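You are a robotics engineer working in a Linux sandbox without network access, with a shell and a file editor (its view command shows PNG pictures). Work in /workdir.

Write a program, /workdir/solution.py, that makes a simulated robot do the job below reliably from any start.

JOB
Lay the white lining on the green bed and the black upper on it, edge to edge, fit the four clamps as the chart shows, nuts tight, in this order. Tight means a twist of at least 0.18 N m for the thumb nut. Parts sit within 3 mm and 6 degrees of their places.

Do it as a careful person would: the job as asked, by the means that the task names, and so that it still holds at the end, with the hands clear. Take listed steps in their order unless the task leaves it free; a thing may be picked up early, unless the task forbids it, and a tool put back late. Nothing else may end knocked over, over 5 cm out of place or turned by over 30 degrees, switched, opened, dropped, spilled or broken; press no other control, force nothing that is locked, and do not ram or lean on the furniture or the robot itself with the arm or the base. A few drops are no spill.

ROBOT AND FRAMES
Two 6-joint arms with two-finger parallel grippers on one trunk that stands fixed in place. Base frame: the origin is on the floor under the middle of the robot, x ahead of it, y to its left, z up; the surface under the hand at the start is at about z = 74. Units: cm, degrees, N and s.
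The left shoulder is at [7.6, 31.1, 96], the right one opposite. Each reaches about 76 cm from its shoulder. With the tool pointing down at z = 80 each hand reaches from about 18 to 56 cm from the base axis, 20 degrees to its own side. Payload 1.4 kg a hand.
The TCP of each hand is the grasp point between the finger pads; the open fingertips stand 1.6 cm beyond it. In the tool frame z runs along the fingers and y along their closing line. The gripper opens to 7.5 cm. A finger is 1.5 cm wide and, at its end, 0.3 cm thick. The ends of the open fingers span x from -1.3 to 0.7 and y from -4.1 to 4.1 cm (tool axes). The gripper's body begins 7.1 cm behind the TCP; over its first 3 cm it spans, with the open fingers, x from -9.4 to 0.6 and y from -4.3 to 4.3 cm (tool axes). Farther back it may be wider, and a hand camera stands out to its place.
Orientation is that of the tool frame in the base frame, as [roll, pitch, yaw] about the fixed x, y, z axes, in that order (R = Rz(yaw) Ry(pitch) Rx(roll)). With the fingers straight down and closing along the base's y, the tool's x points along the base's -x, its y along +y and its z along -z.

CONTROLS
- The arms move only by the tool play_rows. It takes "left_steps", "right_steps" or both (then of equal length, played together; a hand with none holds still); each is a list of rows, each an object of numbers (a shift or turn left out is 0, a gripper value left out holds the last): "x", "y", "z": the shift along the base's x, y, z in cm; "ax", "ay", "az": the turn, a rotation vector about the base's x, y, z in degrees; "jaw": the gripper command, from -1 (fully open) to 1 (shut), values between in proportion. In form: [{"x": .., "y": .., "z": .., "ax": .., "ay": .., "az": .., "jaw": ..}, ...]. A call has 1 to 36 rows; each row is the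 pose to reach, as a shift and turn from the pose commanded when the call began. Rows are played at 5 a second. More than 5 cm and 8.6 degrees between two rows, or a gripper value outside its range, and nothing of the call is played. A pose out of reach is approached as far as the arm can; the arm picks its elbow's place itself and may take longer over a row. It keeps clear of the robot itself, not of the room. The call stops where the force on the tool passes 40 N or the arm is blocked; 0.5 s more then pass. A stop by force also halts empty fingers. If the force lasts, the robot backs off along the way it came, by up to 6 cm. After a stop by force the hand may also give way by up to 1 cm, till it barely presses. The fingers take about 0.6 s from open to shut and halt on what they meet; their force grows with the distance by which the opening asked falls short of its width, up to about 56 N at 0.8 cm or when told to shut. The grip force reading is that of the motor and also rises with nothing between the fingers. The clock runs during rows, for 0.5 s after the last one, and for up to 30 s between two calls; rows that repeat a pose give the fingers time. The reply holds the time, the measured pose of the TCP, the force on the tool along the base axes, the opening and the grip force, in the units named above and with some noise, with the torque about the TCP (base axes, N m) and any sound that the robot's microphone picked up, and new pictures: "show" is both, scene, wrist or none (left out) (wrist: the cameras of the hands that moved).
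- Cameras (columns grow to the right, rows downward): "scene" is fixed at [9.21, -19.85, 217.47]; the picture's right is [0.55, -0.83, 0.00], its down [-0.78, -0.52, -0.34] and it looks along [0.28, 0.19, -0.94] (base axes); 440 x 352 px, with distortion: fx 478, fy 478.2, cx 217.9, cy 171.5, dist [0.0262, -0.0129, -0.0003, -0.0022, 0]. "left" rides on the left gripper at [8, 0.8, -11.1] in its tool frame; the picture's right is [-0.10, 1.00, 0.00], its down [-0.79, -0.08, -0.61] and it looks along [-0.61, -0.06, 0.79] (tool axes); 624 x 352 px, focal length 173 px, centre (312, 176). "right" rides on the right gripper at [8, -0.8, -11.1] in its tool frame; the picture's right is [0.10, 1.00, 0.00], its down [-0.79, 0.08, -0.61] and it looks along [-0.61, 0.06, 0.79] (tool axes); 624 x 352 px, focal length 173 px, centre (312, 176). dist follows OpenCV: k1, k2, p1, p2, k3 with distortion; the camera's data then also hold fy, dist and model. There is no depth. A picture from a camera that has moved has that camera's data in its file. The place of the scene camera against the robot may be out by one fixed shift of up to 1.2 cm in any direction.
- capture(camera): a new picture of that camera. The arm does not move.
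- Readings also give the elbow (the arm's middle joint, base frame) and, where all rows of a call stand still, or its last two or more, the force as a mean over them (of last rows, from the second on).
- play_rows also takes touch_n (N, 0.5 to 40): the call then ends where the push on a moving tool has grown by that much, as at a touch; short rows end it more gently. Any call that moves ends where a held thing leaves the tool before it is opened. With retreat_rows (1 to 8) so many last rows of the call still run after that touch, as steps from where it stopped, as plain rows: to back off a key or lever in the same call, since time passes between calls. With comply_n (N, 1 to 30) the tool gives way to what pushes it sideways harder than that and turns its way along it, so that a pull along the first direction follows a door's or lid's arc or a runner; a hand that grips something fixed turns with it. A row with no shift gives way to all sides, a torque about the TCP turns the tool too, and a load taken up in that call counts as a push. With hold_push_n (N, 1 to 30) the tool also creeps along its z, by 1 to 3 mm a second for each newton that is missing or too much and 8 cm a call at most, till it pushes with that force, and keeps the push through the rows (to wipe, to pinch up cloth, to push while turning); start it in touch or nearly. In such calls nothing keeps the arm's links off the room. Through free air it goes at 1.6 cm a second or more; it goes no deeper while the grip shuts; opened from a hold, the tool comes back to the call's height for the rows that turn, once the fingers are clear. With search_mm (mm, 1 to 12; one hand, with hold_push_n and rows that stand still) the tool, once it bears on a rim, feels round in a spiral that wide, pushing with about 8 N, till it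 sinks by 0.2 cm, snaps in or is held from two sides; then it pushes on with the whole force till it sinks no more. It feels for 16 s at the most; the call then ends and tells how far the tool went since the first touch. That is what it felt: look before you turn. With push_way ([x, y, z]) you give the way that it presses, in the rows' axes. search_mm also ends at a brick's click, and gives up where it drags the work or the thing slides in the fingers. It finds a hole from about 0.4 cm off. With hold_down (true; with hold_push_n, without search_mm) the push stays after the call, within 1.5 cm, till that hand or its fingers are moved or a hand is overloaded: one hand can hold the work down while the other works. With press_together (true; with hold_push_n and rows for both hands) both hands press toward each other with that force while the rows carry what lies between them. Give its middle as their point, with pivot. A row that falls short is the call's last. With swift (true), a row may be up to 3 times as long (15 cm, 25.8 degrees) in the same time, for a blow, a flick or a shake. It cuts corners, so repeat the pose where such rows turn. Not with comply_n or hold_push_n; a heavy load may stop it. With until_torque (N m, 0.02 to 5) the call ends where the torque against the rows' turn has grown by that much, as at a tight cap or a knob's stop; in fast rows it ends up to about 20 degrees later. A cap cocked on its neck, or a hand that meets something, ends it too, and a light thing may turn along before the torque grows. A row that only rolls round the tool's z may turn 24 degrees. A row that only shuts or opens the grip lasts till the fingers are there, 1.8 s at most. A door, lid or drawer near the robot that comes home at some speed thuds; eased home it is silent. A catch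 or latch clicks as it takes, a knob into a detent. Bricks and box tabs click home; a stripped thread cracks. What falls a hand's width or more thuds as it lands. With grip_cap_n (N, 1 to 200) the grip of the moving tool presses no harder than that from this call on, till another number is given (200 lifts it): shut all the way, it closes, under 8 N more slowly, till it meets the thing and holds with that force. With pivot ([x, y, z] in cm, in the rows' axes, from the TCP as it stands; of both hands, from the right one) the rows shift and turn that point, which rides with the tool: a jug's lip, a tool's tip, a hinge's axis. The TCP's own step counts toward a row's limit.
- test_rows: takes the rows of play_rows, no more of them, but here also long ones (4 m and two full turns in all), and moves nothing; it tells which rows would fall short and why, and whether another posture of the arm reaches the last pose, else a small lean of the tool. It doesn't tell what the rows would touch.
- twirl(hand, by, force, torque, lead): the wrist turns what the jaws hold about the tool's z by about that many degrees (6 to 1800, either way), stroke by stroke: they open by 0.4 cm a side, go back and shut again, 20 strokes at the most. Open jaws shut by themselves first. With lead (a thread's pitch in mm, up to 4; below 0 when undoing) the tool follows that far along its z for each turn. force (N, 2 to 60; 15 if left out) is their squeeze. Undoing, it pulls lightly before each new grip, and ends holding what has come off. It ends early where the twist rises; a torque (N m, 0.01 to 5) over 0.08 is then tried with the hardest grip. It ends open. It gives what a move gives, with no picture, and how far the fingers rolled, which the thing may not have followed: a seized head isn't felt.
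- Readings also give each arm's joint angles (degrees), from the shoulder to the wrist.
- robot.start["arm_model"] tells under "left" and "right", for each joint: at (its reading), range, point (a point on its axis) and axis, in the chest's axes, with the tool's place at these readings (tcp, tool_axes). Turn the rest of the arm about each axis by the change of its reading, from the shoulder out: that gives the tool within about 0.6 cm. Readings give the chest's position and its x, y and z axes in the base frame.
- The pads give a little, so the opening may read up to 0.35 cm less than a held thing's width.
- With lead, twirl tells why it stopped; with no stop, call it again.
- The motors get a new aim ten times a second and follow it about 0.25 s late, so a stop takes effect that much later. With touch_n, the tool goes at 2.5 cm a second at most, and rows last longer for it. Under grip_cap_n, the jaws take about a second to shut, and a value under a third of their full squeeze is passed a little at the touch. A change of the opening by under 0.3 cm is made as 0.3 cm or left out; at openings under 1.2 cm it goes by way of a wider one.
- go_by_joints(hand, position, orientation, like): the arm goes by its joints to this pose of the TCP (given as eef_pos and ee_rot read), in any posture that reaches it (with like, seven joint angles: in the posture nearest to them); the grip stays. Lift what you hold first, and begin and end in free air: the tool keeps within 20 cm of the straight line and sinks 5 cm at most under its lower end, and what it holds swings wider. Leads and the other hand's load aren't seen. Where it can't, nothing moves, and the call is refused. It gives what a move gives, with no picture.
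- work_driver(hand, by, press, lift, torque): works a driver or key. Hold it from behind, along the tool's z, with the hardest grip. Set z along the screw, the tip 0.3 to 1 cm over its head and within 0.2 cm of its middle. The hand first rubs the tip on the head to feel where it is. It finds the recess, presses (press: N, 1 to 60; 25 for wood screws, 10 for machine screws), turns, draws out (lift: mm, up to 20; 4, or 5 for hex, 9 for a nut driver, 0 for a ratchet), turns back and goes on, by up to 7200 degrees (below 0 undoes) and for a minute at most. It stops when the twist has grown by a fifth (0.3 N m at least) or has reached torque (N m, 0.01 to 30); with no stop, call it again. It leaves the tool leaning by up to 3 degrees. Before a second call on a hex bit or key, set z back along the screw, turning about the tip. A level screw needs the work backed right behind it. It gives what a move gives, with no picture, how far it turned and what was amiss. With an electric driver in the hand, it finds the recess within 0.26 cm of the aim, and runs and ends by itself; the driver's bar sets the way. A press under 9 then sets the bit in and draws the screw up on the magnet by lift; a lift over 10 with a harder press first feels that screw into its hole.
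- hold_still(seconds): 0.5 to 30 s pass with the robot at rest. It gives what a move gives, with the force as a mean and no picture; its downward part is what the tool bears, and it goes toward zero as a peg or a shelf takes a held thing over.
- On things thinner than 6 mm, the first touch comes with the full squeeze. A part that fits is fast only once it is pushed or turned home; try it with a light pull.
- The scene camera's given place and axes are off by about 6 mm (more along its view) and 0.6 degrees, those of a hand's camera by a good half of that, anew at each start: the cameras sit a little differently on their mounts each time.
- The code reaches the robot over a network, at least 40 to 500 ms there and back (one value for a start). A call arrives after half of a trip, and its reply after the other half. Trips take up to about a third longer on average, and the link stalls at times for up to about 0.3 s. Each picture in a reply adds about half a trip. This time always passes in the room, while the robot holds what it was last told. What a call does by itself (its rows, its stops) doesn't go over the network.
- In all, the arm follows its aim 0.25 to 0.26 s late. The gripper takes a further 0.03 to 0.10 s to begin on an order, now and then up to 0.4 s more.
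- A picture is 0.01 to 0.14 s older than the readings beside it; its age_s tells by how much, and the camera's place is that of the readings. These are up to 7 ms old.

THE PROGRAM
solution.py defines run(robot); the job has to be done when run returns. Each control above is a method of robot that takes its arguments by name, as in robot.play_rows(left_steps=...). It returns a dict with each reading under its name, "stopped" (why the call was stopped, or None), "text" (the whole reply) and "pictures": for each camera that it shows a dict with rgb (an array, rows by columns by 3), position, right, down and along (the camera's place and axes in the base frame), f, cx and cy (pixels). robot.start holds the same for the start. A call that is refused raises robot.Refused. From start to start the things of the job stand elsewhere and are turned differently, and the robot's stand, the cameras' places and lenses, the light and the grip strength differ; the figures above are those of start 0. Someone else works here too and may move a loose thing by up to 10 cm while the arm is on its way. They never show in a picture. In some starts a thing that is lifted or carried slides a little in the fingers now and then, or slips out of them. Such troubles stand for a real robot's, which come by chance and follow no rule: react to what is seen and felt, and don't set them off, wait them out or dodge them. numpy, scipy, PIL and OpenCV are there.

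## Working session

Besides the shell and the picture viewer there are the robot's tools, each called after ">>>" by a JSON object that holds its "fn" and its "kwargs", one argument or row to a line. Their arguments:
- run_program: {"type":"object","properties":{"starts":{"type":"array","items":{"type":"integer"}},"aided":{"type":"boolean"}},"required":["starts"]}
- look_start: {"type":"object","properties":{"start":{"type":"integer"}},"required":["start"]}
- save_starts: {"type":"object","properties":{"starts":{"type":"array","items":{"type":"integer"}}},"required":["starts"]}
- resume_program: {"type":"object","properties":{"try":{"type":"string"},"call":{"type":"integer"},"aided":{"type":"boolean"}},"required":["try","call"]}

Start 0 reads:
time_s: 0.0
left_eef_pos: [25.85, 47.19, 96.53]
left_ee_rot: [179.4, -0.9, -179.7]
left_contact_force: [0.5, 0.1, 0.2]
left_moment: [0.0, 0.01, 0.03]
left_finger_gap: 7.49
left_grip_force: 0.1
left_joint angles: [-34.8, 6.0, 0.0, 101.8, 72.6, 91.0, -34.5]
left_elbow: [9.89, 32.69, 122.29]
right_eef_pos: [30.66, -13.81, 96.69]
right_ee_rot: [-179.9, 1.0, -179.7]
right_contact_force: [0.3, -0.1, -0.6]
right_moment: [-0.02, -0.06, 0.0]
right_finger_gap: 7.49
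right_grip_force: 0.1
right_joint angles: [29.5, 12.5, 0.0, 93.5, 73.1, 90.6, 29.2]
right_elbow: [12.71, -26.22, 121.81]
chest position: [0.01, -0.0, 96.01]
chest axes: [[1.0, 0.0004, 0.0], [-0.0004, 1.0, 0.0], [0.0, 0.0, 1.0]]
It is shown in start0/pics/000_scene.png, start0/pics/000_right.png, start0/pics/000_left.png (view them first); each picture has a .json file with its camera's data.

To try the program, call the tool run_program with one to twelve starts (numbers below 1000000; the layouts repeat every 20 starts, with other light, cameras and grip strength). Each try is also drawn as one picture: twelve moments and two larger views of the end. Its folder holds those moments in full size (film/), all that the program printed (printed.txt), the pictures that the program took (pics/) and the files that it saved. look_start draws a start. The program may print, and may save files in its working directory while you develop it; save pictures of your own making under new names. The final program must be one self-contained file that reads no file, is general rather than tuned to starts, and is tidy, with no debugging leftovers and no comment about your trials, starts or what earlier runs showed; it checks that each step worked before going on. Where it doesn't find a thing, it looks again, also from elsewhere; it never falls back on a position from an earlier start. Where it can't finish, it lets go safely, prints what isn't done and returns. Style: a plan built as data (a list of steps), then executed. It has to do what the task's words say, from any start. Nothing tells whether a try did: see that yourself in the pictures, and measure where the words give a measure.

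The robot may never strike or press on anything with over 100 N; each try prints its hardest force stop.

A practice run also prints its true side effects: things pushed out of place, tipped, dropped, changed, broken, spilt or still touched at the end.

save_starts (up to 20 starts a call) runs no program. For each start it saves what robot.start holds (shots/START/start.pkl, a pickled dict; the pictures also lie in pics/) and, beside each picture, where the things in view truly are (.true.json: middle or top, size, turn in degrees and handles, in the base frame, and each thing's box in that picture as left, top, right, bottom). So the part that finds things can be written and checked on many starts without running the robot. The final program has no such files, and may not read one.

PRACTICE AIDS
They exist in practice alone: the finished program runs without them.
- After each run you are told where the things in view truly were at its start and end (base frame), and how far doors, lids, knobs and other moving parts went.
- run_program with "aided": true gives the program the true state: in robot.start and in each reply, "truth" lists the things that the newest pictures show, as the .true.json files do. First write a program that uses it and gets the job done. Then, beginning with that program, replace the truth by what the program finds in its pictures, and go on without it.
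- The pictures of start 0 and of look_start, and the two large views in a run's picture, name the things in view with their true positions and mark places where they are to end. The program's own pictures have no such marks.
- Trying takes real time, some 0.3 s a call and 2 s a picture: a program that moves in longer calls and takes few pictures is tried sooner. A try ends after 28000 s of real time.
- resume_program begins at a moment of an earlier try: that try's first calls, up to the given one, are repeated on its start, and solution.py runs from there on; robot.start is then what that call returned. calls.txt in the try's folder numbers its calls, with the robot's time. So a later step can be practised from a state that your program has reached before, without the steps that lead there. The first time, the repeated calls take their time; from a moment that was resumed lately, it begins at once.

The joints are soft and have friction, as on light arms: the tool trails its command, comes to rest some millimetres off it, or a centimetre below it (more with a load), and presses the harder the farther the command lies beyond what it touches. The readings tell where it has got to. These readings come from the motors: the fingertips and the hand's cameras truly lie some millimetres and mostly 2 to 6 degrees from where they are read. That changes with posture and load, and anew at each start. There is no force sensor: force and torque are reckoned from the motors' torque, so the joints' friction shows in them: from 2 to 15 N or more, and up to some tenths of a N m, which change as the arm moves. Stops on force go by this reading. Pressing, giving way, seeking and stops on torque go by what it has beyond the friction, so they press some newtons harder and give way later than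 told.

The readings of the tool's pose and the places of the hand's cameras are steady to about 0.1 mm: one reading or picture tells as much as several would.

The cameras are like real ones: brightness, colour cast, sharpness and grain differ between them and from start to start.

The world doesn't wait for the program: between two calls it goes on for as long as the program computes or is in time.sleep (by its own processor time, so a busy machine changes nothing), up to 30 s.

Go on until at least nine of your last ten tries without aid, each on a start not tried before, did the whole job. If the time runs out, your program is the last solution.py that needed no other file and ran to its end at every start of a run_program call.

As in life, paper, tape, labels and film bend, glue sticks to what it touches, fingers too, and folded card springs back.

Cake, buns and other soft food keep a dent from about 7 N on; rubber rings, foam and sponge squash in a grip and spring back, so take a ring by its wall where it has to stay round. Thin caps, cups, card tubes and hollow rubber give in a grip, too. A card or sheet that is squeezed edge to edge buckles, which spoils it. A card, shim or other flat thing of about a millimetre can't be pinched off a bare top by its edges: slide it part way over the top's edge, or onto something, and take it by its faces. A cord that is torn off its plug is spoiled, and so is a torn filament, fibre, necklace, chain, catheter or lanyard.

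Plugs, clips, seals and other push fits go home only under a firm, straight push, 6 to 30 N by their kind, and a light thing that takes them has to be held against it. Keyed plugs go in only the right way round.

```bash
cd /workdir; ls -laR . | head -50; cat start0/pics/*.json; nproc; free -g; python3 -V; python3 -c "import cv2, scipy, numpy; print(cv2.__version__, scipy.__version__, numpy.__version__)"
```

```text
.:
total 16
drwxr-xr-x  4 agent agent 4096 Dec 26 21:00 .
drwxr-xr-x 22 root  root  4096 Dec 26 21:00 ..
drwxr-xr-x  2 agent agent 4096 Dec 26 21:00 pics
drwxr-xr-x  3 agent agent 4096 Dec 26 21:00 start0

./pics:
total 8
drwxr-xr-x 2 agent agent 4096 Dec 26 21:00 .
drwxr-xr-x 4 agent agent 4096 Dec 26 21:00 ..

./start0:
total 12
drwxr-xr-x 3 agent agent 4096 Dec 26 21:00 .
drwxr-xr-x 4 agent agent 4096 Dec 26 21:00 ..
drwxr-xr-x 2 agent agent 4096 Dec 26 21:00 pics

./start0/pics:
total 848
drwxr-xr-x 2 agent agent   4096 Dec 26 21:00 .
drwxr-xr-x 3 agent agent   4096 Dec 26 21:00 ..
-rw-r--r-- 1 agent agent    196 Jan  1  1970 000_left.json
-rw-r--r-- 1 agent agent 287075 Jan  1  1970 000_left.png
-rw-r--r-- 1 agent agent    198 Jan  1  1970 000_right.json
-rw-r--r-- 1 agent agent 343335 Jan  1  1970 000_right.png
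-rw-r--r-- 1 agent agent    275 Jan  1  1970 000_scene.json
-rw-r--r-- 1 agent agent 212106 Jan  1  1970 000_scene.png
{"position": [17.93, 47.9, 107.79], "right": [0.0918, 0.9957, 0.0061], "down": [0.7965, -0.0772, 0.5998], "along": [0.5976, -0.0502, -0.8002], "f": 173.3, "cx": 312.0, "cy": 176.0, "age_s": 0.029}{"position": [22.35, -14.57, 107.57], "right": [-0.1034, 0.9946, -0.0062], "down": [0.7755, 0.0844, 0.6257], "along": [0.6228, 0.0599, -0.7801], "f": 173.3, "cx": 312.0, "cy": 176.0, "age_s": 0.045}{"position": [9.21, -19.85, 217.47], "right": [0.5539, -0.8326, 0.0], "down": [-0.7837, -0.5214, -0.3377], "along": [0.2812, 0.187, -0.9413], "f": 478.0, "cx": 217.9, "cy": 171.5, "fy": 478.2, "dist": [0.0262, -0.0129, -0.0003, -0.0022, 0], "model": "radial", "age_s": 0.052}2
               total        used        free      shared  buff/cache   available
Mem:               3           0           3           0           0           3
Swap:              0           0           0
Python 3.13.15
4.12.0 1.16.1 2.3.5
```

View /workdir/start0/pics/000_scene.png

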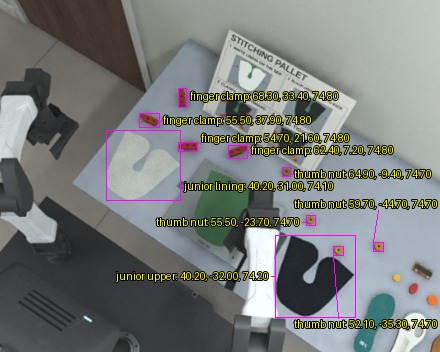

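View /workdir/start0/pics/000_right.png

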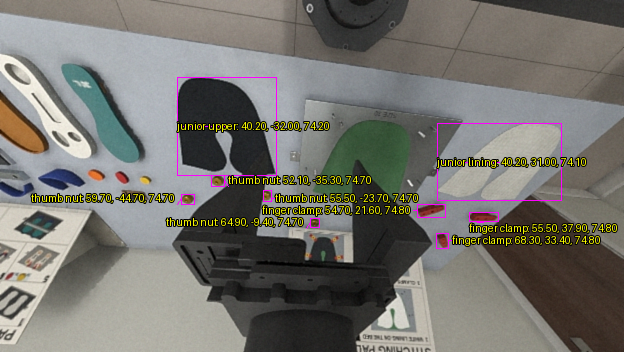

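View /workdir/start0/pics/000_left.png

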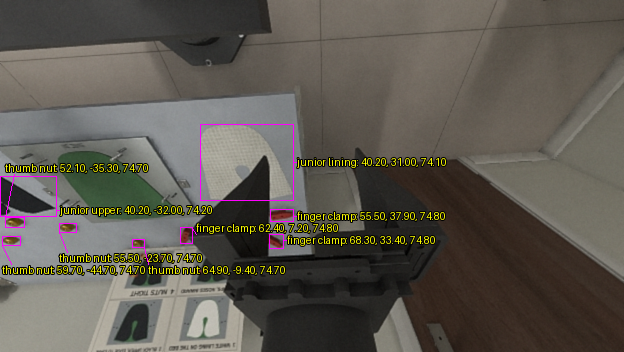

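>>> {"fn": "save_starts", "kwargs": {
  "starts": [0,1,2,3,4,5,6,7,8,9,10,11,12,13,14,15,16,17,18,19]
}}

```text
shots/0: start.pkl, pics/000_scene.true.json, pics/000_right.true.json, pics/000_left.true.json
shots/1: start.pkl, pics/000_scene.true.json, pics/000_right.true.json, pics/000_left.true.json
shots/2: start.pkl, pics/000_scene.true.json, pics/000_right.true.json, pics/000_left.true.json
shots/3: start.pkl, pics/000_scene.true.json, pics/000_right.true.json, pics/000_left.true.json
shots/4: start.pkl, pics/000_scene.true.json, pics/000_right.true.json, pics/000_left.true.json
shots/5: start.pkl, pics/000_scene.true.json, pics/000_right.true.json, pics/000_left.true.json
shots/6: start.pkl, pics/000_scene.true.json, pics/000_right.true.json, pics/000_left.true.json
shots/7: start.pkl, pics/000_scene.true.json, pics/000_right.true.json, pics/000_left.true.json
shots/8: start.pkl, pics/000_scene.true.json, pics/000_right.true.json, pics/000_left.true.json
shots/9: start.pkl, pics/000_scene.true.json, pics/000_right.true.json, pics/000_left.true.json
shots/10: start.pkl, pics/000_scene.true.json, pics/000_right.true.json, pics/000_left.true.json
shots/11: start.pkl, pics/000_scene.true.json, pics/000_right.true.json, pics/000_left.true.json
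shots/12: start.pkl, pics/000_scene.true.json, pics/000_right.true.json, pics/000_left.true.json
shots/13: start.pkl, pics/000_scene.true.json, pics/000_right.true.json, pics/000_left.true.json
shots/14: start.pkl, pics/000_scene.true.json, pics/000_right.true.json, pics/000_left.true.json
shots/15: start.pkl, pics/000_scene.true.json, pics/000_right.true.json, pics/000_left.true.json
shots/16: start.pkl, pics/000_scene.true.json, pics/000_right.true.json, pics/000_left.true.json
shots/17: start.pkl, pics/000_scene.true.json, pics/000_right.true.json, pics/000_left.true.json
shots/18: start.pkl, pics/000_scene.true.json, pics/000_right.true.json, pics/000_left.true.json
shots/19: start.pkl, pics/000_scene.true.json, pics/000_right.true.json, pics/000_left.true.json
```

>>> {"fn": "look_start", "kwargs": {
  "start": 1
}}

```text
time_s: 0.0
left_eef_pos: [31.18, 12.31, 99.36]
left_ee_rot: [-179.4, 1.0, 179.8]
left_contact_force: [0.1, -0.1, -0.6]
left_moment: [-0.04, -0.02, 0.02]
left_finger_gap: 7.5
left_grip_force: 0.1
left_joint angles: [30.8, 15.1, 0.0, 84.2, 79.6, 90.0, 30.7]
left_elbow: [13.61, 25.51, 121.5]
right_eef_pos: [25.01, -47.79, 100.31]
right_ee_rot: [-179.8, 0.6, 179.9]
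right_contact_force: [0.0, 0.3, 0.2]
right_moment: [-0.01, -0.01, 0.01]
right_finger_gap: 7.5
right_grip_force: 0.0
right_joint angles: [-37.3, 4.4, 0.0, 94.7, 80.3, 89.8, -37.3]
right_elbow: [9.21, -32.4, 122.29]
chest position: [0.01, -0.02, 95.98]
chest axes: [[1.0, 0.0, 0.0], [0.0, 1.0, 0.0], [0.0, 0.0, 1.0]]
pictures: runs/002_start1/pics/000_scene.png, runs/002_start1/pics/000_right.png, runs/002_start1/pics/000_left.png
```

```bash
cd /workdir; ls shots/0 shots/0/pics; cat shots/0/pics/000_scene.true.json; echo; python3 -c "
import pickle
d=pickle.load(open('shots/0/start.pkl','rb'))
for k,v in d.items():
    if k!='pictures': print(k, v)
for k,v in d['pictures'].items():
    print(k,{a:(b if a!='rgb' else b.shape) for a,b in v.items()})
"
```

```text
shots/0:
pics
start.pkl

shots/0/pics:
000_left.json
000_left.png
000_left.true.json
000_right.json
000_right.png
000_right.true.json
000_scene.json
000_scene.png
000_scene.true.json
{"time_s": 0.0, "things": [{"name": "junior lining", "centre": [40.2, 31.0, 74.1], "corners": [[31.4, 36.9, 74.1], [31.4, 25.2, 74.1], [48.5, 20.1, 74.1], [48.5, 41.9, 74.1]], "top_z": 74.2, "own_corners": [[48.5, 20.1, 74.1], [48.5, 41.9, 74.1], [30.4, 35.8, 74.1], [30.4, 26.2, 74.1]], "lies_open": 1.0, "box": [106, 130, 180, 200]}, {"name": "junior upper", "centre": [40.2, -32.0, 74.2], "corners": [[31.4, -26.1, 74.2], [31.4, -37.8, 74.2], [48.5, -42.9, 74.2], [48.5, -21.1, 74.2]], "top_z": 74.3, "own_corners": [[48.5, -42.9, 74.2], [48.5, -21.1, 74.2], [30.4, -27.2, 74.2], [30.4, -36.8, 74.2]], "lies_open": 1.0, "box": [275, 235, 355, 317]}, {"name": "finger clamp", "centre": [55.5, 37.9, 74.8], "size": [6.2, 2.2, 1.6], "yaw": -83.0, "tilt": 0, "foot_top_z": [74.0, 75.6], "box": [139, 113, 159, 127]}, {"name": "finger clamp", "centre":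 [68.3, 33.4, 74.8], "size": [6.2, 2.2, 1.6], "yaw": -142.0, "tilt": 0, "foot_top_z": [74.0, 75.6], "box": [178, 88, 186, 107]}, {"name": "finger clamp", "centre": [62.4, 7.2, 74.8], "size": [6.2, 2.2, 1.6], "yaw": 144.0, "tilt": 0, "foot_top_z": [74.0, 75.6], "box": [228, 145, 247, 158]}, {"name": "finger clamp", "centre": [54.7, 21.6, 74.8], "size": [6.2, 2.2, 1.6], "yaw": -54.0, "tilt": 0, "foot_top_z": [74.0, 75.6], "box": [178, 142, 197, 151]}, {"name": "thumb nut", "centre": [55.5, -23.7, 74.7], "size": [2.6, 2.5, 1.4], "yaw": -59.0, "tilt": 0, "foot_top_z": [74.0, 75.4], "box": [306, 215, 315, 225]}, {"name": "thumb nut", "centre": [59.7, -44.7, 74.7], "size": [2.6, 2.5, 1.4], "yaw": -146.0, "tilt": 0, "foot_top_z": [74.0, 75.4], "box": [373, 242, 383, 251]}, {"name": "thumb nut", "centre": [64.9, -9.4, 74.7], "size": [2.6, 2.5, 1.4], "yaw": -104.0, "tilt": 0, "foot_top_z": [74.0, 75.4], "box": [282, 167, 290, 176]}, {"name": "thumb nut", "centre": [52.1, -35.3, 74.7], "size": [2.6, 2.5, 1.4], "yaw": 144.0, "tilt": 0, "foot_top_z": [74.0, 75.4], "box": [333, 246, 343, 255]}]}
stopped None
text time_s: 0.0
left_eef_pos: [25.85, 47.19, 96.53]
left_ee_rot: [179.4, -0.9, -179.7]
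left_contact_force: [0.5, 0.1, 0.2]
left_moment: [0.0, 0.01, 0.03]
left_finger_gap: 7.49
left_grip_force: 0.1
left_joint angles: [-34.8, 6.0, 0.0, 101.8, 72.6, 91.0, -34.5]
left_elbow: [9.89, 32.69, 122.29]
right_eef_pos: [30.66, -13.81, 96.69]
right_ee_rot: [-179.9, 1.0, -179.7]
right_contact_force: [0.3, -0.1, -0.6]
right_moment: [-0.02, -0.06, 0.0]
right_finger_gap: 7.49
right_grip_force: 0.1
right_joint angles: [29.5, 12.5, 0.0, 93.5, 73.1, 90.6, 29.2]
right_elbow: [12.71, -26.22, 121.81]
chest position: [0.01, -0.0, 96.01]
chest axes: [[1.0, 0.0004, 0.0], [-0.0004, 1.0, 0.0], [0.0, 0.0, 1.0]]
time_s 0.0
left_eef_pos [25.85, 47.19, 96.53]
left_ee_rot [179.4, -0.9, -179.7]
left_contact_force [0.5, 0.1, 0.2]
left_moment [0.0, 0.01, 0.03]
left_finger_gap 7.49
left_grip_force 0.1
left_joint angles [-34.8, 6.0, 0.0, 101.8, 72.6, 91.0, -34.5]
left_elbow [9.89, 32.69, 122.29]
right_eef_pos [30.66, -13.81, 96.69]
right_ee_rot [-179.9, 1.0, -179.7]
right_contact_force [0.3, -0.1, -0.6]
right_moment [-0.02, -0.06, 0.0]
right_finger_gap 7.49
right_grip_force 0.1
right_joint angles [29.5, 12.5, 0.0, 93.5, 73.1, 90.6, 29.2]
right_elbow [12.71, -26.22, 121.81]
chest position [0.01, -0.0, 96.01]
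chest axes [[1.0, 0.0004, 0.0], [-0.0004, 1.0, 0.0], [0.0, 0.0, 1.0]]
arm_model {'left': {'at': [-34.78, 5.98, 0.0, 101.82, 72.58, 90.96, -34.54], 'range': [[-148.0, 173.0], [-88.0, 118.0], [0.0, 0.0], [2.0, 175.0], [-88.0, 88.0], [2.0, 178.0], [-118.0, 118.0]], 'point': [[6.0, 30.0, -4.09], [7.64, 31.14, 0.0], [7.64, 31.14, 0.0], [9.9, 32.71, 26.26], [30.57, 47.06, 24.48], [33.77, 49.29, 17.05], [30.48, 47.07, 13.55]], 'axis': [[0.0, 0.0, -1.0], [-0.5704, 0.8214, 0.0], [0.0, 0.0, 0.0], [-0.5704, 0.8214, 0.0], [-0.5704, 0.8214, 0.0], [0.8214, 0.5704, -0.0066], [0.015, -0.01, 0.9998]], 'slides': [False, False, False, False, False, False, False], 'tcp': [25.88, 47.18, 0.52], 'tool_axes': [[-0.9999, -0.0042, 0.015], [-0.0041, 0.9999, 0.0101], [-0.015, 0.01, -0.9998]]}, 'right': {'at': [29.45, 12.48, 0.0, 93.54, 73.15, 90.6, 29.17], 'range': [[-148.0, 173.0], [-88.0, 118.0], [0.0, 0.0], [2.0, 175.0], [-88.0, 88.0], [2.0, 178.0], [-118.0, 118.0]], 'point': [[6.0, -30.0, -4.09], [7.74, -29.01, 0.0], [7.74, -29.01, 0.0], [12.71, -26.21, 25.78], [34.66, -13.82, 24.78], [38.19, -11.82, 17.44], [34.81, -13.77, 13.85]], 'axis': [[0.0, 0.0, 1.0], [-0.4917, 0.8708, 0.0], [0.0, 0.0, 0.0], [-0.4917, 0.8708, 0.0], [-0.4917, 0.8708, 0.0], [-0.8707, -0.4916, -0.0144], [0.0177, -0.0021, -0.9998]], 'slides': [False, False, False, False, False, False, False], 'tcp': [30.65, -13.82, 0.67], 'tool_axes': [[-0.9998, -0.0048, -0.0177], [-0.0047, 1.0, -0.0021], [0.0177, -0.0021, -0.9998]]}}
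scene {'position': array([  9.21, -19.85, 217.47]), 'right': array([ 0.5539, -0.8326,  0.    ]), 'down': array([-0.7837, -0.5214, -0.3377]), 'along': array([ 0.2812,  0.187 , -0.9413]), 'f': 478.0, 'cx': 217.9, 'cy': 171.5, 'fy': 478.2, 'dist': array([ 0.0262, -0.0129, -0.0003, -0.0022,  0.    ]), 'model': 'radial', 'age_s': 0.052, 'rgb': (352, 440, 3)}
right {'position': array([ 22.35, -14.57, 107.57]), 'right': array([-0.1034,  0.9946, -0.0062]), 'down': array([0.7755, 0.0844, 0.6257]), 'along': array([ 0.6228,  0.0599, -0.7801]), 'f': 173.3, 'cx': 312.0, 'cy': 176.0, 'age_s': 0.045, 'rgb': (352, 624, 3)}
left {'position': array([ 17.93,  47.9 , 107.79]), 'right': array([0.0918, 0.9957, 0.0061]), 'down': array([ 0.7965, -0.0772,  0.5998]), 'along': array([ 0.5976, -0.0502, -0.8002]), 'f': 173.3, 'cx': 312.0, 'cy': 176.0, 'age_s': 0.029, 'rgb': (352, 624, 3)}
```

View /workdir/runs/002_start1/pics/000_scene.png

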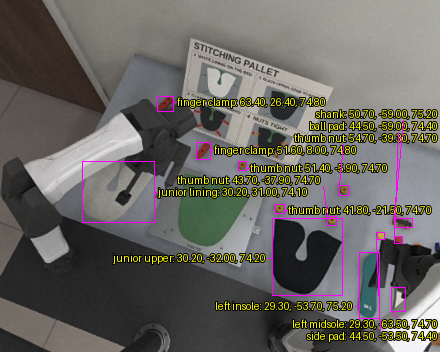

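View /workdir/runs/002_start1/pics/000_left.png

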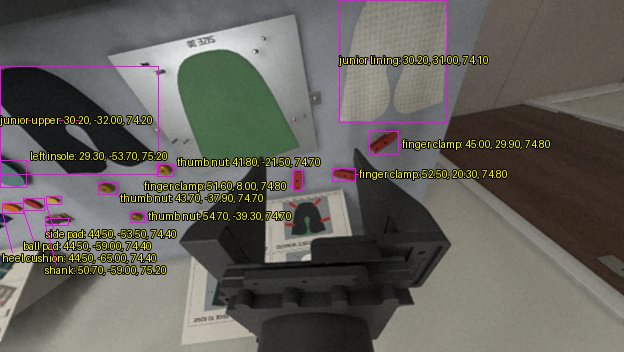

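```bash
cd /workdir; cat > /tmp/t.py <<'E'
import json,pickle
for s in range(20):
    th={}
    for c in ['scene','left','right']:
        for t in json.load(open(f'shots/{s}/pics/000_{c}.true.json'))['things']:
            th[(t['name'],tuple(t['centre']))]=t
    d=pickle.load(open(f'shots/{s}/start.pkl','rb'))
    print('---',s,d['left_eef_pos'],d['right_eef_pos'],d['pictures']['scene']['position'],d['pictures']['scene']['f'],d['pictures']['scene']['rgb'].shape,d['pictures']['left']['f'],d['pictures']['left']['rgb'].shape, 'dist' in d['pictures']['left'])
    for n in sorted(set(k[0] for k in th)):
        if any(w in n for w in ['lining','upper','clamp','nut','pallet','bed','chart']):
            print('  ',n,[(t['centre'],t.get('yaw')) if 'own_corners' not in t else (t['centre'],t['own_corners'][:2]) for k,t in th.items() if k[0]==n])
    print('   others',sorted(set(k[0] for k in th if not any(w in k[0] for w in ['lining','upper','clamp','nut']))))
E
python3 /tmp/t.py
python3 - <<'E'
import pickle,cv2,numpy as np
ims=[]
for s in range(20):
    d=pickle.load(open(f'/workdir/shots/{s}/start.pkl','rb'))
    im=d['pictures']['scene']['rgb'][:,:,::-1].copy()
    im=cv2.resize(im,(440,352))
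    cv2.putText(im,str(s),(5,20),0,0.7,(0,255,255),2)
    ims.append(im)
import os
os.makedirs('/workdir/v',exist_ok=True)
cv2.imwrite('/workdir/v/scenes_a.png',np.vstack([np.hstack(ims[i*4:i*4+4]) for i in range(3)]))
cv2.imwrite('/workdir/v/scenes_b.png',np.vstack([np.hstack(ims[i*4:i*4+4]) for i in range(3,5)]))
E
```

```text
--- 0 [25.85, 47.19, 96.53] [30.66, -13.81, 96.69] [  9.21 -19.85 217.47] 478.0 (352, 440, 3) 173.3 (352, 624, 3) False
   finger clamp [([55.5, 37.9, 74.8], -83.0), ([68.3, 33.4, 74.8], -142.0), ([62.4, 7.2, 74.8], 144.0), ([54.7, 21.6, 74.8], -54.0)]
   junior lining [([40.2, 31.0, 74.1], [[48.5, 20.1, 74.1], [48.5, 41.9, 74.1]])]
   junior upper [([40.2, -32.0, 74.2], [[48.5, -42.9, 74.2], [48.5, -21.1, 74.2]])]
   thumb nut [([55.5, -23.7, 74.7], -59.0), ([59.7, -44.7, 74.7], -146.0), ([64.9, -9.4, 74.7], -104.0), ([52.1, -35.3, 74.7], 144.0)]
   others []
--- 1 [31.18, 12.31, 99.36] [25.01, -47.79, 100.31] [ 12.67 -10.23 182.68] 346.3 (352, 440, 3) 173.3 (352, 624, 3) False
   finger clamp [([63.4, 26.4, 74.8], -21.0), ([52.5, 20.3, 74.8], 63.0), ([51.6, 8.0, 74.8], -14.0), ([45.0, 29.9, 74.8], -57.0)]
   junior lining [([30.2, 31.0, 74.1], [[38.5, 20.1, 74.1], [38.5, 41.9, 74.1]])]
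   junior upper [([30.2, -32.0, 74.2], [[38.5, -42.9, 74.2], [38.5, -21.1, 74.2]])]
   thumb nut [([41.8, -21.5, 74.7], 72.0), ([51.4, -5.9, 74.7], -49.0), ([43.7, -37.9, 74.7], 90.0), ([54.7, -39.3, 74.7], -81.0)]
   others ['ball pad', 'heel cushion', 'left insole', 'left midsole', 'shank', 'side pad']
--- 2 [29.99, 40.39, 96.54] [32.97, -21.72, 96.61] [  5.34 -28.95 213.54] 454.0 (352, 440, 3) 173.3 (352, 624, 3) False
   finger clamp [([59.7, -0.6, 74.8], -104.0), ([53.9, 18.8, 74.8], 162.0), ([74.8, 23.6, 74.8], 68.0), ([58.4, 11.9, 74.8], 11.0)]
   junior lining [([40.2, 21.0, 74.1], [[48.5, 10.1, 74.1], [48.5, 31.9, 74.1]])]
   junior upper [([40.2, -42.0, 74.2], [[48.5, -52.9, 74.2], [48.5, -31.1, 74.2]])]
   thumb nut [([69.1, -46.5, 74.7], 69.0), ([55.6, -29.5, 74.7], -82.0), ([54.4, -52.5, 74.7], 59.0), ([59.7, -22.3, 74.7], -123.0)]
   others []
--- 3 [27.63, 44.33, 99.05] [32.73, -22.01, 96.66] [  0.46  -8.75 219.82] 474.5 (352, 440, 3) 173.3 (352, 624, 3) False
   finger clamp [([58.0, 8.2, 74.8], 61.0), ([52.8, 32.3, 74.8], 101.0), ([76.4, 34.3, 74.8], -61.0), ([62.8, 34.7, 74.8], -92.0)]
   junior lining [([40.2, 31.0, 74.1], [[48.5, 20.1, 74.1], [48.5, 41.9, 74.1]])]
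   junior upper [([40.2, -32.0, 74.2], [[48.5, -42.9, 74.2], [48.5, -21.1, 74.2]])]
   thumb nut [([38.6, -46.8, 74.7], -60.0), ([58.1, -18.2, 74.7], -63.0), ([59.8, -31.9, 74.7], -108.0), ([54.5, -37.0, 74.7], 166.0)]
   others ['left insole', 'side pad']
--- 4 [30.03, 39.37, 96.29] [31.45, -23.86, 96.58] [  8.31 -29.63 180.36] 338.4 (352, 440, 3) 173.3 (352, 624, 3) False
   chart [([65.0, -13.7, 87.3], -91.0)]
   finger clamp [([50.9, 13.8, 74.8], -56.0), ([46.2, 6.6, 74.8], -24.0), ([49.3, -0.3, 74.8], 155.0), ([52.3, 25.5, 74.8], -8.0)]
   junior lining [([30.2, 21.0, 74.1], [[38.5, 10.1, 74.1], [38.5, 31.9, 74.1]])]
   junior upper [([30.2, -42.0, 74.2], [[38.5, -52.9, 74.2], [38.5, -31.1, 74.2]])]
   thumb nut [([53.3, -43.4, 74.7], -58.0), ([42.9, -50.1, 74.7], 81.0), ([45.1, -32.4, 74.7], -63.0), ([44.7, -44.1, 74.7], 134.0)]
   others ['chart']
--- 5 [26.37, 46.36, 101.33] [31.51, -10.85, 96.7] [  0.77 -29.64 213.25] 468.5 (352, 440, 3) 173.3 (352, 624, 3) False
   chart [([66.7, -1.3, 87.3], -86.0)]
   finger clamp [([47.4, 28.2, 74.8], -158.0), ([60.1, 33.9, 74.8], -39.0), ([50.2, 11.6, 74.8], 162.0), ([51.6, 35.3, 74.8], -139.0)]
   junior lining [([30.2, 31.0, 74.1], [[38.5, 20.1, 74.1], [38.5, 41.9, 74.1]])]
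   junior upper [([30.2, -32.0, 74.2], [[38.5, -42.9, 74.2], [38.5, -21.1, 74.2]])]
   thumb nut [([46.7, -6.4, 74.7], 44.0), ([50.3, -41.6, 74.7], -121.0), ([48.7, -30.0, 74.7], -43.0), ([50.4, -24.4, 74.7], 163.0)]
   others ['chart']
--- 6 [25.4, 9.84, 101.12] [25.99, -46.86, 96.41] [ 17.44  11.84 178.52] 373.4 (352, 440, 3) 173.3 (352, 624, 3) False
   finger clamp [([54.3, 26.6, 74.8], 153.0), ([56.5, 4.0, 74.8], 73.0), ([48.0, 29.6, 74.8], -98.0), ([58.1, 13.3, 74.8], 94.0)]
   junior lining [([35.2, 31.0, 74.1], [[43.5, 20.1, 74.1], [43.5, 41.9, 74.1]])]
   junior upper [([35.2, -32.0, 74.2], [[43.5, -42.9, 74.2], [43.5, -21.1, 74.2]])]
   thumb nut [([62.1, -36.5, 74.7], -95.0), ([54.3, -10.9, 74.7], -20.0), ([58.5, -28.2, 74.7], 129.0), ([53.5, -28.3, 74.7], -175.0)]
   others ['ball pad', 'insole rest', 'left insole', 'left midsole', 'left outsole', 'side pad']
--- 7 [28.25, 43.23, 96.32] [23.47, -48.99, 96.21] [  3.41  34.52 168.23] 419.2 (352, 440, 3) 173.3 (352, 624, 3) False
   finger clamp [([49.7, 18.2, 74.8], -6.0), ([55.3, 12.1, 74.8], 151.0), ([53.5, 28.5, 74.8], 158.0), ([55.9, -10.2, 74.8], -102.0)]
   junior lining [([35.2, 26.0, 74.1], [[43.5, 15.1, 74.1], [43.5, 36.9, 74.1]])]
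   junior upper [([35.2, -37.0, 74.2], [[43.5, -47.9, 74.2], [43.5, -26.1, 74.2]])]
   thumb nut [([70.8, -33.3, 74.7], -28.0), ([55.9, -37.7, 74.7], -115.0), ([47.4, -46.4, 74.7], 154.0), ([56.7, -20.7, 74.7], 149.0)]
   others ['ball pad', 'heel cushion', 'left insole', 'left midsole', 'left outsole', 'side pad']
--- 8 [29.59, 41.4, 100.61] [22.21, -50.38, 96.48] [  8.64 -32.7  183.04] 385.2 (352, 440, 3) 173.3 (352, 624, 3) False
   finger clamp [([49.1, 12.5, 74.8], -64.0), ([41.6, 10.3, 74.8], -83.0), ([46.8, 24.3, 74.8], -72.0), ([52.4, 0.7, 74.8], 100.0)]
   junior lining [([30.2, 21.0, 74.1], [[38.5, 10.1, 74.1], [38.5, 31.9, 74.1]])]
   junior upper [([30.2, -42.0, 74.2], [[38.5, -52.9, 74.2], [38.5, -31.1, 74.2]])]
   thumb nut [([55.9, -41.1, 74.7], 1.0), ([45.5, -54.0, 74.7], -179.0), ([52.0, -28.5, 74.7], -19.0), ([49.3, -43.6, 74.7], 54.0)]
   others ['ball pad', 'heel cushion', 'left insole', 'left midsole', 'shank', 'shank rest']
--- 9 [25.75, 47.0, 96.51] [26.48, -45.79, 96.48] [ 10.68  -2.56 178.91] 322.5 (352, 440, 3) 173.3 (352, 624, 3) False
   finger clamp [([73.6, 35.1, 74.8], -17.0), ([52.3, 24.3, 74.8], 68.0), ([62.3, 30.8, 74.8], -13.0), ([55.2, -0.3, 74.8], 108.0)]
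   junior lining [([35.2, 31.0, 74.1], [[43.5, 20.1, 74.1], [43.5, 41.9, 74.1]])]
   junior upper [([35.2, -32.0, 74.2], [[43.5, -42.9, 74.2], [43.5, -21.1, 74.2]])]
   thumb nut [([46.5, -19.7, 74.7], -112.0), ([54.7, -12.5, 74.7], -142.0), ([63.7, -32.8, 74.7], 15.0), ([55.8, -18.6, 74.7], 140.0)]
   others ['ball pad', 'heel cushion', 'left insole', 'left midsole', 'left outsole', 'side pad']
--- 10 [33.8, 20.88, 96.68] [32.28, -9.16, 96.62] [ -12.23 -104.25  159.15] 478.0 (352, 440, 3) 173.3 (352, 624, 3) False
   chart [([63.6, 4.6, 87.3], -93.0)]
   finger clamp [([46.5, 26.7, 74.8], -66.0), ([43.0, 36.8, 74.8], 57.0), ([49.2, 15.7, 74.8], -101.0), ([52.1, 42.3, 74.8], -160.0)]
   junior lining [([30.2, 36.0, 74.1], [[38.5, 25.1, 74.1], [38.5, 46.9, 74.1]])]
   junior upper [([30.2, -27.0, 74.2], [[38.5, -37.9, 74.2], [38.5, -16.1, 74.2]])]
   thumb nut [([49.4, 1.7, 74.7], 31.0), ([52.0, -27.0, 74.7], -54.0), ([57.1, -22.0, 74.7], -66.0), ([49.0, -45.3, 74.7], 131.0)]
   others ['chart']
--- 11 [27.42, 2.38, 96.76] [33.72, -26.8, 96.62] [-12.13 -12.43 209.83] 478.0 (352, 440, 3) 173.3 (352, 624, 3) False
   chart [([66.6, -7.7, 87.3], -93.0)]
   finger clamp [([46.5, 25.4, 74.8], -145.0), ([42.3, 17.3, 74.8], -80.0), ([49.7, -3.5, 74.8], -23.0), ([49.2, -24.7, 74.8], 28.0)]
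   junior lining [([30.2, 21.0, 74.1], [[38.5, 10.1, 74.1], [38.5, 31.9, 74.1]])]
   junior upper [([30.2, -42.0, 74.2], [[38.5, -52.9, 74.2], [38.5, -31.1, 74.2]])]
   thumb nut [([48.4, -44.4, 74.7], -97.0), ([51.9, -12.2, 74.7], -108.0), ([48.7, -49.4, 74.7], -66.0), ([46.9, -36.8, 74.7], 70.0)]
   others ['chart', 'left insole', 'side pad']
--- 12 [28.21, 43.12, 96.5] [34.71, -18.89, 96.61] [ -1.17 -25.4  215.86] 455.4 (352, 440, 3) 173.3 (352, 624, 3) False
   chart [([67.3, -6.6, 87.3], -92.0)]
   finger clamp [([58.2, 22.9, 74.8], 99.0), ([48.1, 22.4, 74.8], -51.0), ([51.4, -2.0, 74.8], 18.0), ([51.1, 13.8, 74.8], 107.0)]
   junior lining [([30.2, 26.0, 74.1], [[38.5, 15.1, 74.1], [38.5, 36.9, 74.1]])]
   junior upper [([30.2, -37.0, 74.2], [[38.5, -47.9, 74.2], [38.5, -26.1, 74.2]])]
   thumb nut [([57.6, -35.2, 74.7], 177.0), ([63.3, -37.7, 74.7], -78.0), ([48.7, -14.8, 74.7], -149.0), ([49.4, -27.3, 74.7], -122.0)]
   others ['chart']
--- 13 [25.89, 47.07, 100.23] [31.75, -10.23, 96.75] [ 17.8  -67.33 142.35] 406.4 (352, 440, 3) 173.3 (352, 624, 3) False
   chart [([71.9, -9.6, 87.3], -92.0)]
   finger clamp [([61.6, 16.7, 74.8], -113.0), ([51.9, 17.1, 74.8], -1.0), ([49.8, 39.9, 74.8], -165.0), ([68.2, 36.2, 74.8], -120.0)]
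   junior lining [([35.2, 31.0, 74.1], [[43.5, 20.1, 74.1], [43.5, 41.9, 74.1]])]
   junior upper [([35.2, -32.0, 74.2], [[43.5, -42.9, 74.2], [43.5, -21.1, 74.2]])]
   thumb nut [([54.5, -29.5, 74.7], -25.0), ([54.3, -3.7, 74.7], 148.0), ([55.3, -11.4, 74.7], 120.0), ([45.9, -21.2, 74.7], -119.0)]
   others ['chart']
--- 14 [27.1, 3.36, 99.34] [33.33, -20.59, 96.68] [ 25.31 -96.7  113.25] 408.5 (352, 440, 3) 173.3 (352, 624, 3) False
   chart [([64.8, -2.9, 87.3], -82.0)]
   finger clamp [([53.9, 24.4, 74.8], 5.0), ([63.4, 24.7, 74.8], 124.0), ([47.5, -5.0, 74.8], -3.0), ([43.9, 25.9, 74.8], 118.0)]
   junior lining [([30.2, 31.0, 74.1], [[38.5, 20.1, 74.1], [38.5, 41.9, 74.1]])]
   junior upper [([30.2, -32.0, 74.2], [[38.5, -42.9, 74.2], [38.5, -21.1, 74.2]])]
   thumb nut [([43.0, -45.1, 74.7], 62.0), ([64.4, -31.8, 74.7], -97.0), ([49.1, -33.7, 74.7], -24.0), ([42.2, -22.1, 74.7], -128.0)]
   others ['chart', 'insole rest', 'left insole', 'side pad']
--- 15 [25.71, 47.33, 101.19] [27.01, -45.39, 96.45] [  8.12  -6.48 181.28] 363.8 (352, 440, 3) 173.3 (352, 624, 3) False
   finger clamp [([48.5, 31.7, 74.8], -148.0), ([52.0, 18.6, 74.8], 140.0), ([62.0, 25.2, 74.8], 8.0), ([53.9, 10.3, 74.8], -13.0)]
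   junior lining [([35.2, 31.0, 74.1], [[43.5, 20.1, 74.1], [43.5, 41.9, 74.1]])]
   junior upper [([35.2, -32.0, 74.2], [[43.5, -42.9, 74.2], [43.5, -21.1, 74.2]])]
   thumb nut [([52.9, -16.5, 74.7], 58.0), ([42.6, -46.0, 74.7], 82.0), ([47.3, -23.1, 74.7], 167.0), ([54.1, -23.9, 74.7], 121.0)]
   others ['ball pad', 'heel cushion', 'left insole', 'left midsole', 'left outsole', 'side pad']
--- 16 [25.15, 10.32, 101.48] [26.25, -45.89, 96.48] [ 11.58 -17.38 177.73] 449.6 (352, 440, 3) 173.3 (352, 624, 3) False
   finger clamp [([48.4, 28.9, 74.8], 131.0), ([49.8, 9.7, 74.8], -138.0), ([48.7, 18.0, 74.8], -113.0), ([49.1, 1.9, 74.8], -69.0)]
   junior lining [([30.2, 31.0, 74.1], [[38.5, 20.1, 74.1], [38.5, 41.9, 74.1]])]
   junior upper [([30.2, -32.0, 74.2], [[38.5, -42.9, 74.2], [38.5, -21.1, 74.2]])]
   thumb nut [([48.3, -11.3, 74.7], -161.0), ([40.5, -44.2, 74.7], -164.0), ([53.3, -28.1, 74.7], 154.0), ([47.3, -22.4, 74.7], -108.0)]
   others ['ball pad', 'heel cushion', 'insole rest', 'left insole', 'left midsole', 'side pad']
--- 17 [24.87, 48.4, 96.46] [27.21, -44.2, 96.3] [ 8.100e+00 -1.500e-01  1.787e+02] 354.6 (352, 440, 3) 173.3 (352, 624, 3) False
   finger clamp [([50.0, 40.6, 74.8], -50.0), ([59.7, 29.1, 74.8], -117.0), ([49.3, 31.7, 74.8], -29.0), ([52.2, 16.4, 74.8], -42.0)]
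   junior lining [([35.2, 31.0, 74.1], [[43.5, 20.1, 74.1], [43.5, 41.9, 74.1]])]
   junior upper [([35.2, -32.0, 74.2], [[43.5, -42.9, 74.2], [43.5, -21.1, 74.2]])]
   thumb nut [([64.4, -30.1, 74.7], 100.0), ([47.3, -29.7, 74.7], -73.0), ([52.5, -7.2, 74.7], -39.0), ([49.8, -21.0, 74.7], -24.0)]
   others ['ball pad', 'heel cushion', 'left insole', 'left midsole', 'left outsole', 'side pad']
--- 18 [31.76, 10.09, 96.72] [29.22, -16.08, 103.15] [  9.79 -83.35 124.1 ] 435.0 (352, 440, 3) 173.3 (352, 624, 3) False
   chart [([66.1, -2.6, 87.3], -91.0)]
   finger clamp [([51.9, 13.9, 74.8], -57.0), ([49.9, 34.1, 74.8], -82.0), ([61.2, 24.3, 74.8], -63.0), ([46.1, 23.8, 74.8], 178.0)]
   junior lining [([30.2, 31.0, 74.1], [[38.5, 20.1, 74.1], [38.5, 41.9, 74.1]])]
   junior upper [([30.2, -32.0, 74.2], [[38.5, -42.9, 74.2], [38.5, -21.1, 74.2]])]
   thumb nut [([48.4, -5.0, 74.7], 23.0), ([55.7, -38.2, 74.7], -126.0), ([44.3, -35.5, 74.7], 38.0), ([49.1, -14.8, 74.7], 68.0)]
   others ['chart']
--- 19 [25.35, 47.56, 98.47] [30.25, -14.19, 96.66] [ -2.02 -30.09 208.84] 478.0 (352, 440, 3) 173.3 (352, 624, 3) False
   chart [([66.0, 1.7, 87.3], -85.0)]
   finger clamp [([43.6, 27.4, 74.8], -140.0), ([66.9, 32.5, 74.8], 85.0), ([53.2, 32.0, 74.8], 73.0), ([49.8, 16.8, 74.8], -129.0)]
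   junior lining [([30.2, 36.0, 74.1], [[38.5, 25.1, 74.1], [38.5, 46.9, 74.1]])]
   junior upper [([30.2, -27.0, 74.2], [[38.5, -37.9, 74.2], [38.5, -16.1, 74.2]])]
   thumb nut [([53.4, -37.0, 74.7], -170.0), ([50.0, -4.0, 74.7], -149.0), ([43.2, -23.2, 74.7], 151.0), ([49.3, -18.6, 74.7], -90.0)]
   others ['chart', 'insole rest', 'left insole', 'side pad']
```

View /workdir/v/scenes_a.png

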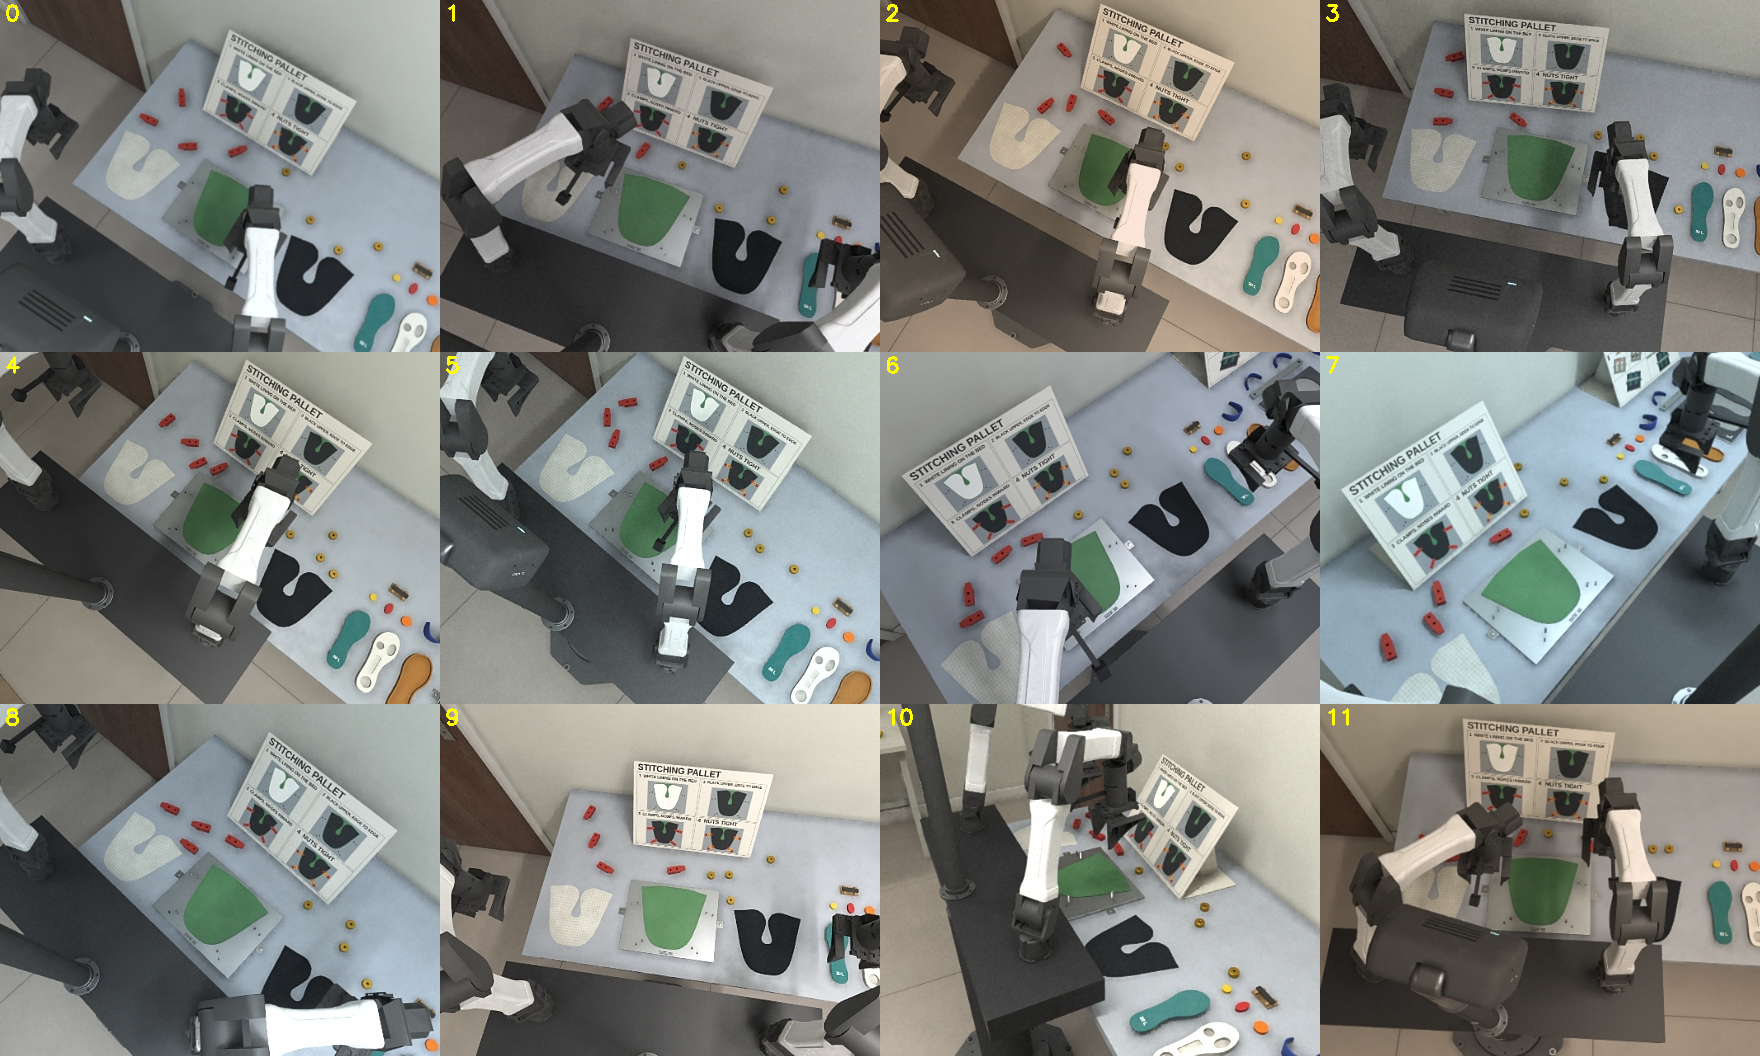

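View /workdir/v/scenes_b.png

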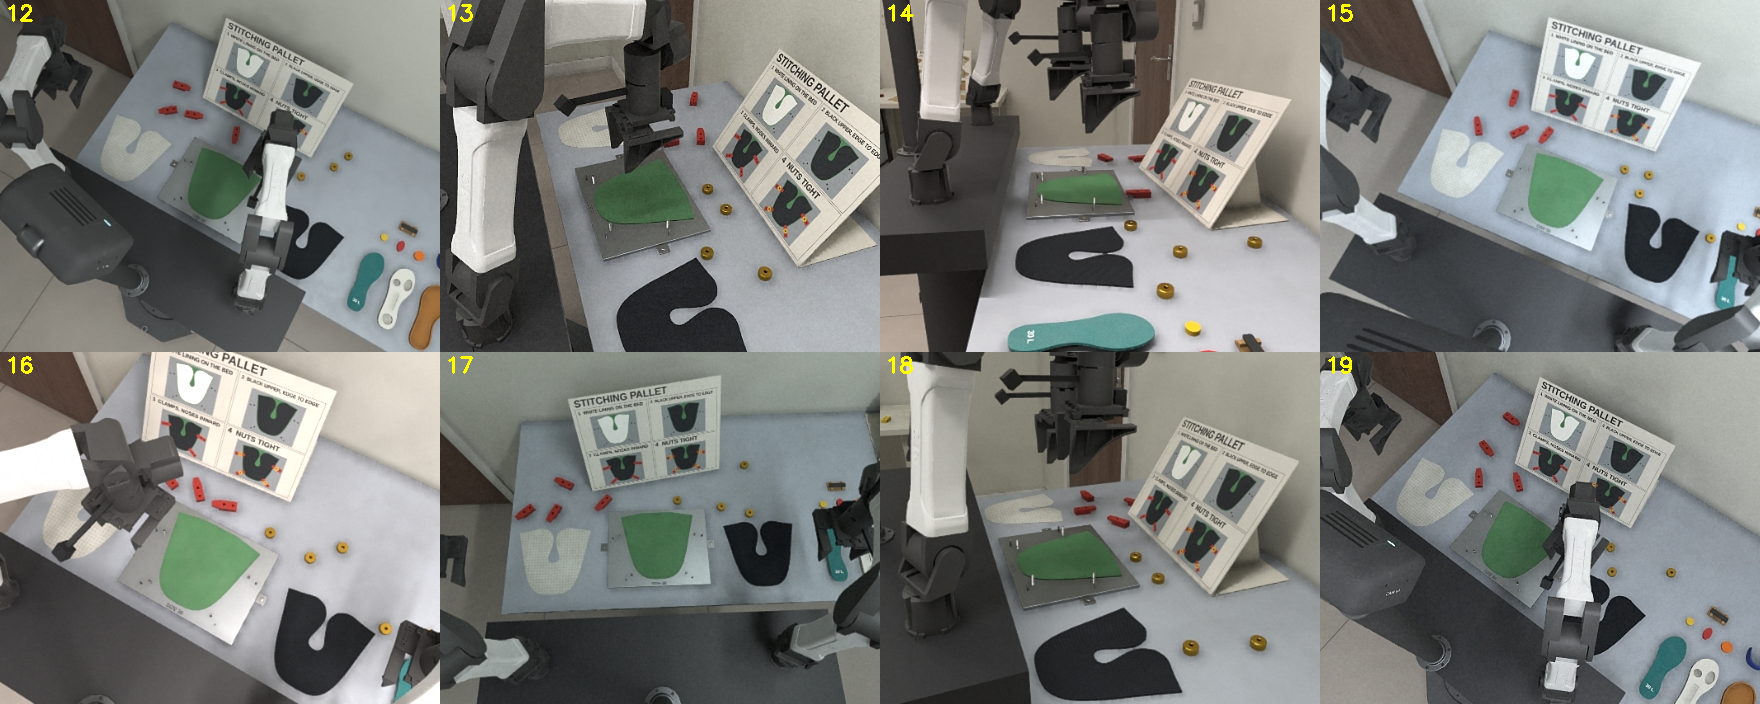

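```bash
cd /workdir; cat shots/14/pics/000_scene.true.json | python3 -m json.tool | grep -A30 '"chart"' | tr -d ' \n'; python3 - <<'E'
import pickle,cv2,numpy as np
for s in (14,18):
    d=pickle.load(open(f'/workdir/shots/{s}/start.pkl','rb'))
    im=d['pictures']['scene']['rgb'][:,:,::-1].copy()
    cv2.imwrite(f'/workdir/v/s{s}.png',cv2.resize(im,None,fx=3,fy=3,interpolation=cv2.INTER_CUBIC))
d=pickle.load(open(f'/workdir/shots/1/start.pkl','rb'))
im=d['pictures']['left']['rgb'][:,:,::-1].copy()
cv2.imwrite(f'/workdir/v/l1.png',cv2.resize(im,None,fx=2.5,fy=2.5,interpolation=cv2.INTER_CUBIC))
E
```

```text
"name":"chart","centre":[64.8,-2.9,87.3],"size":[42.0,19.3,26.5],"yaw":-82.0,"tilt":0,"foot_top_z":[74.0,100.5],"box":[258,77,413,231]},{"name":"leftinsole","centre":[29.3,-53.7,75.2],
```

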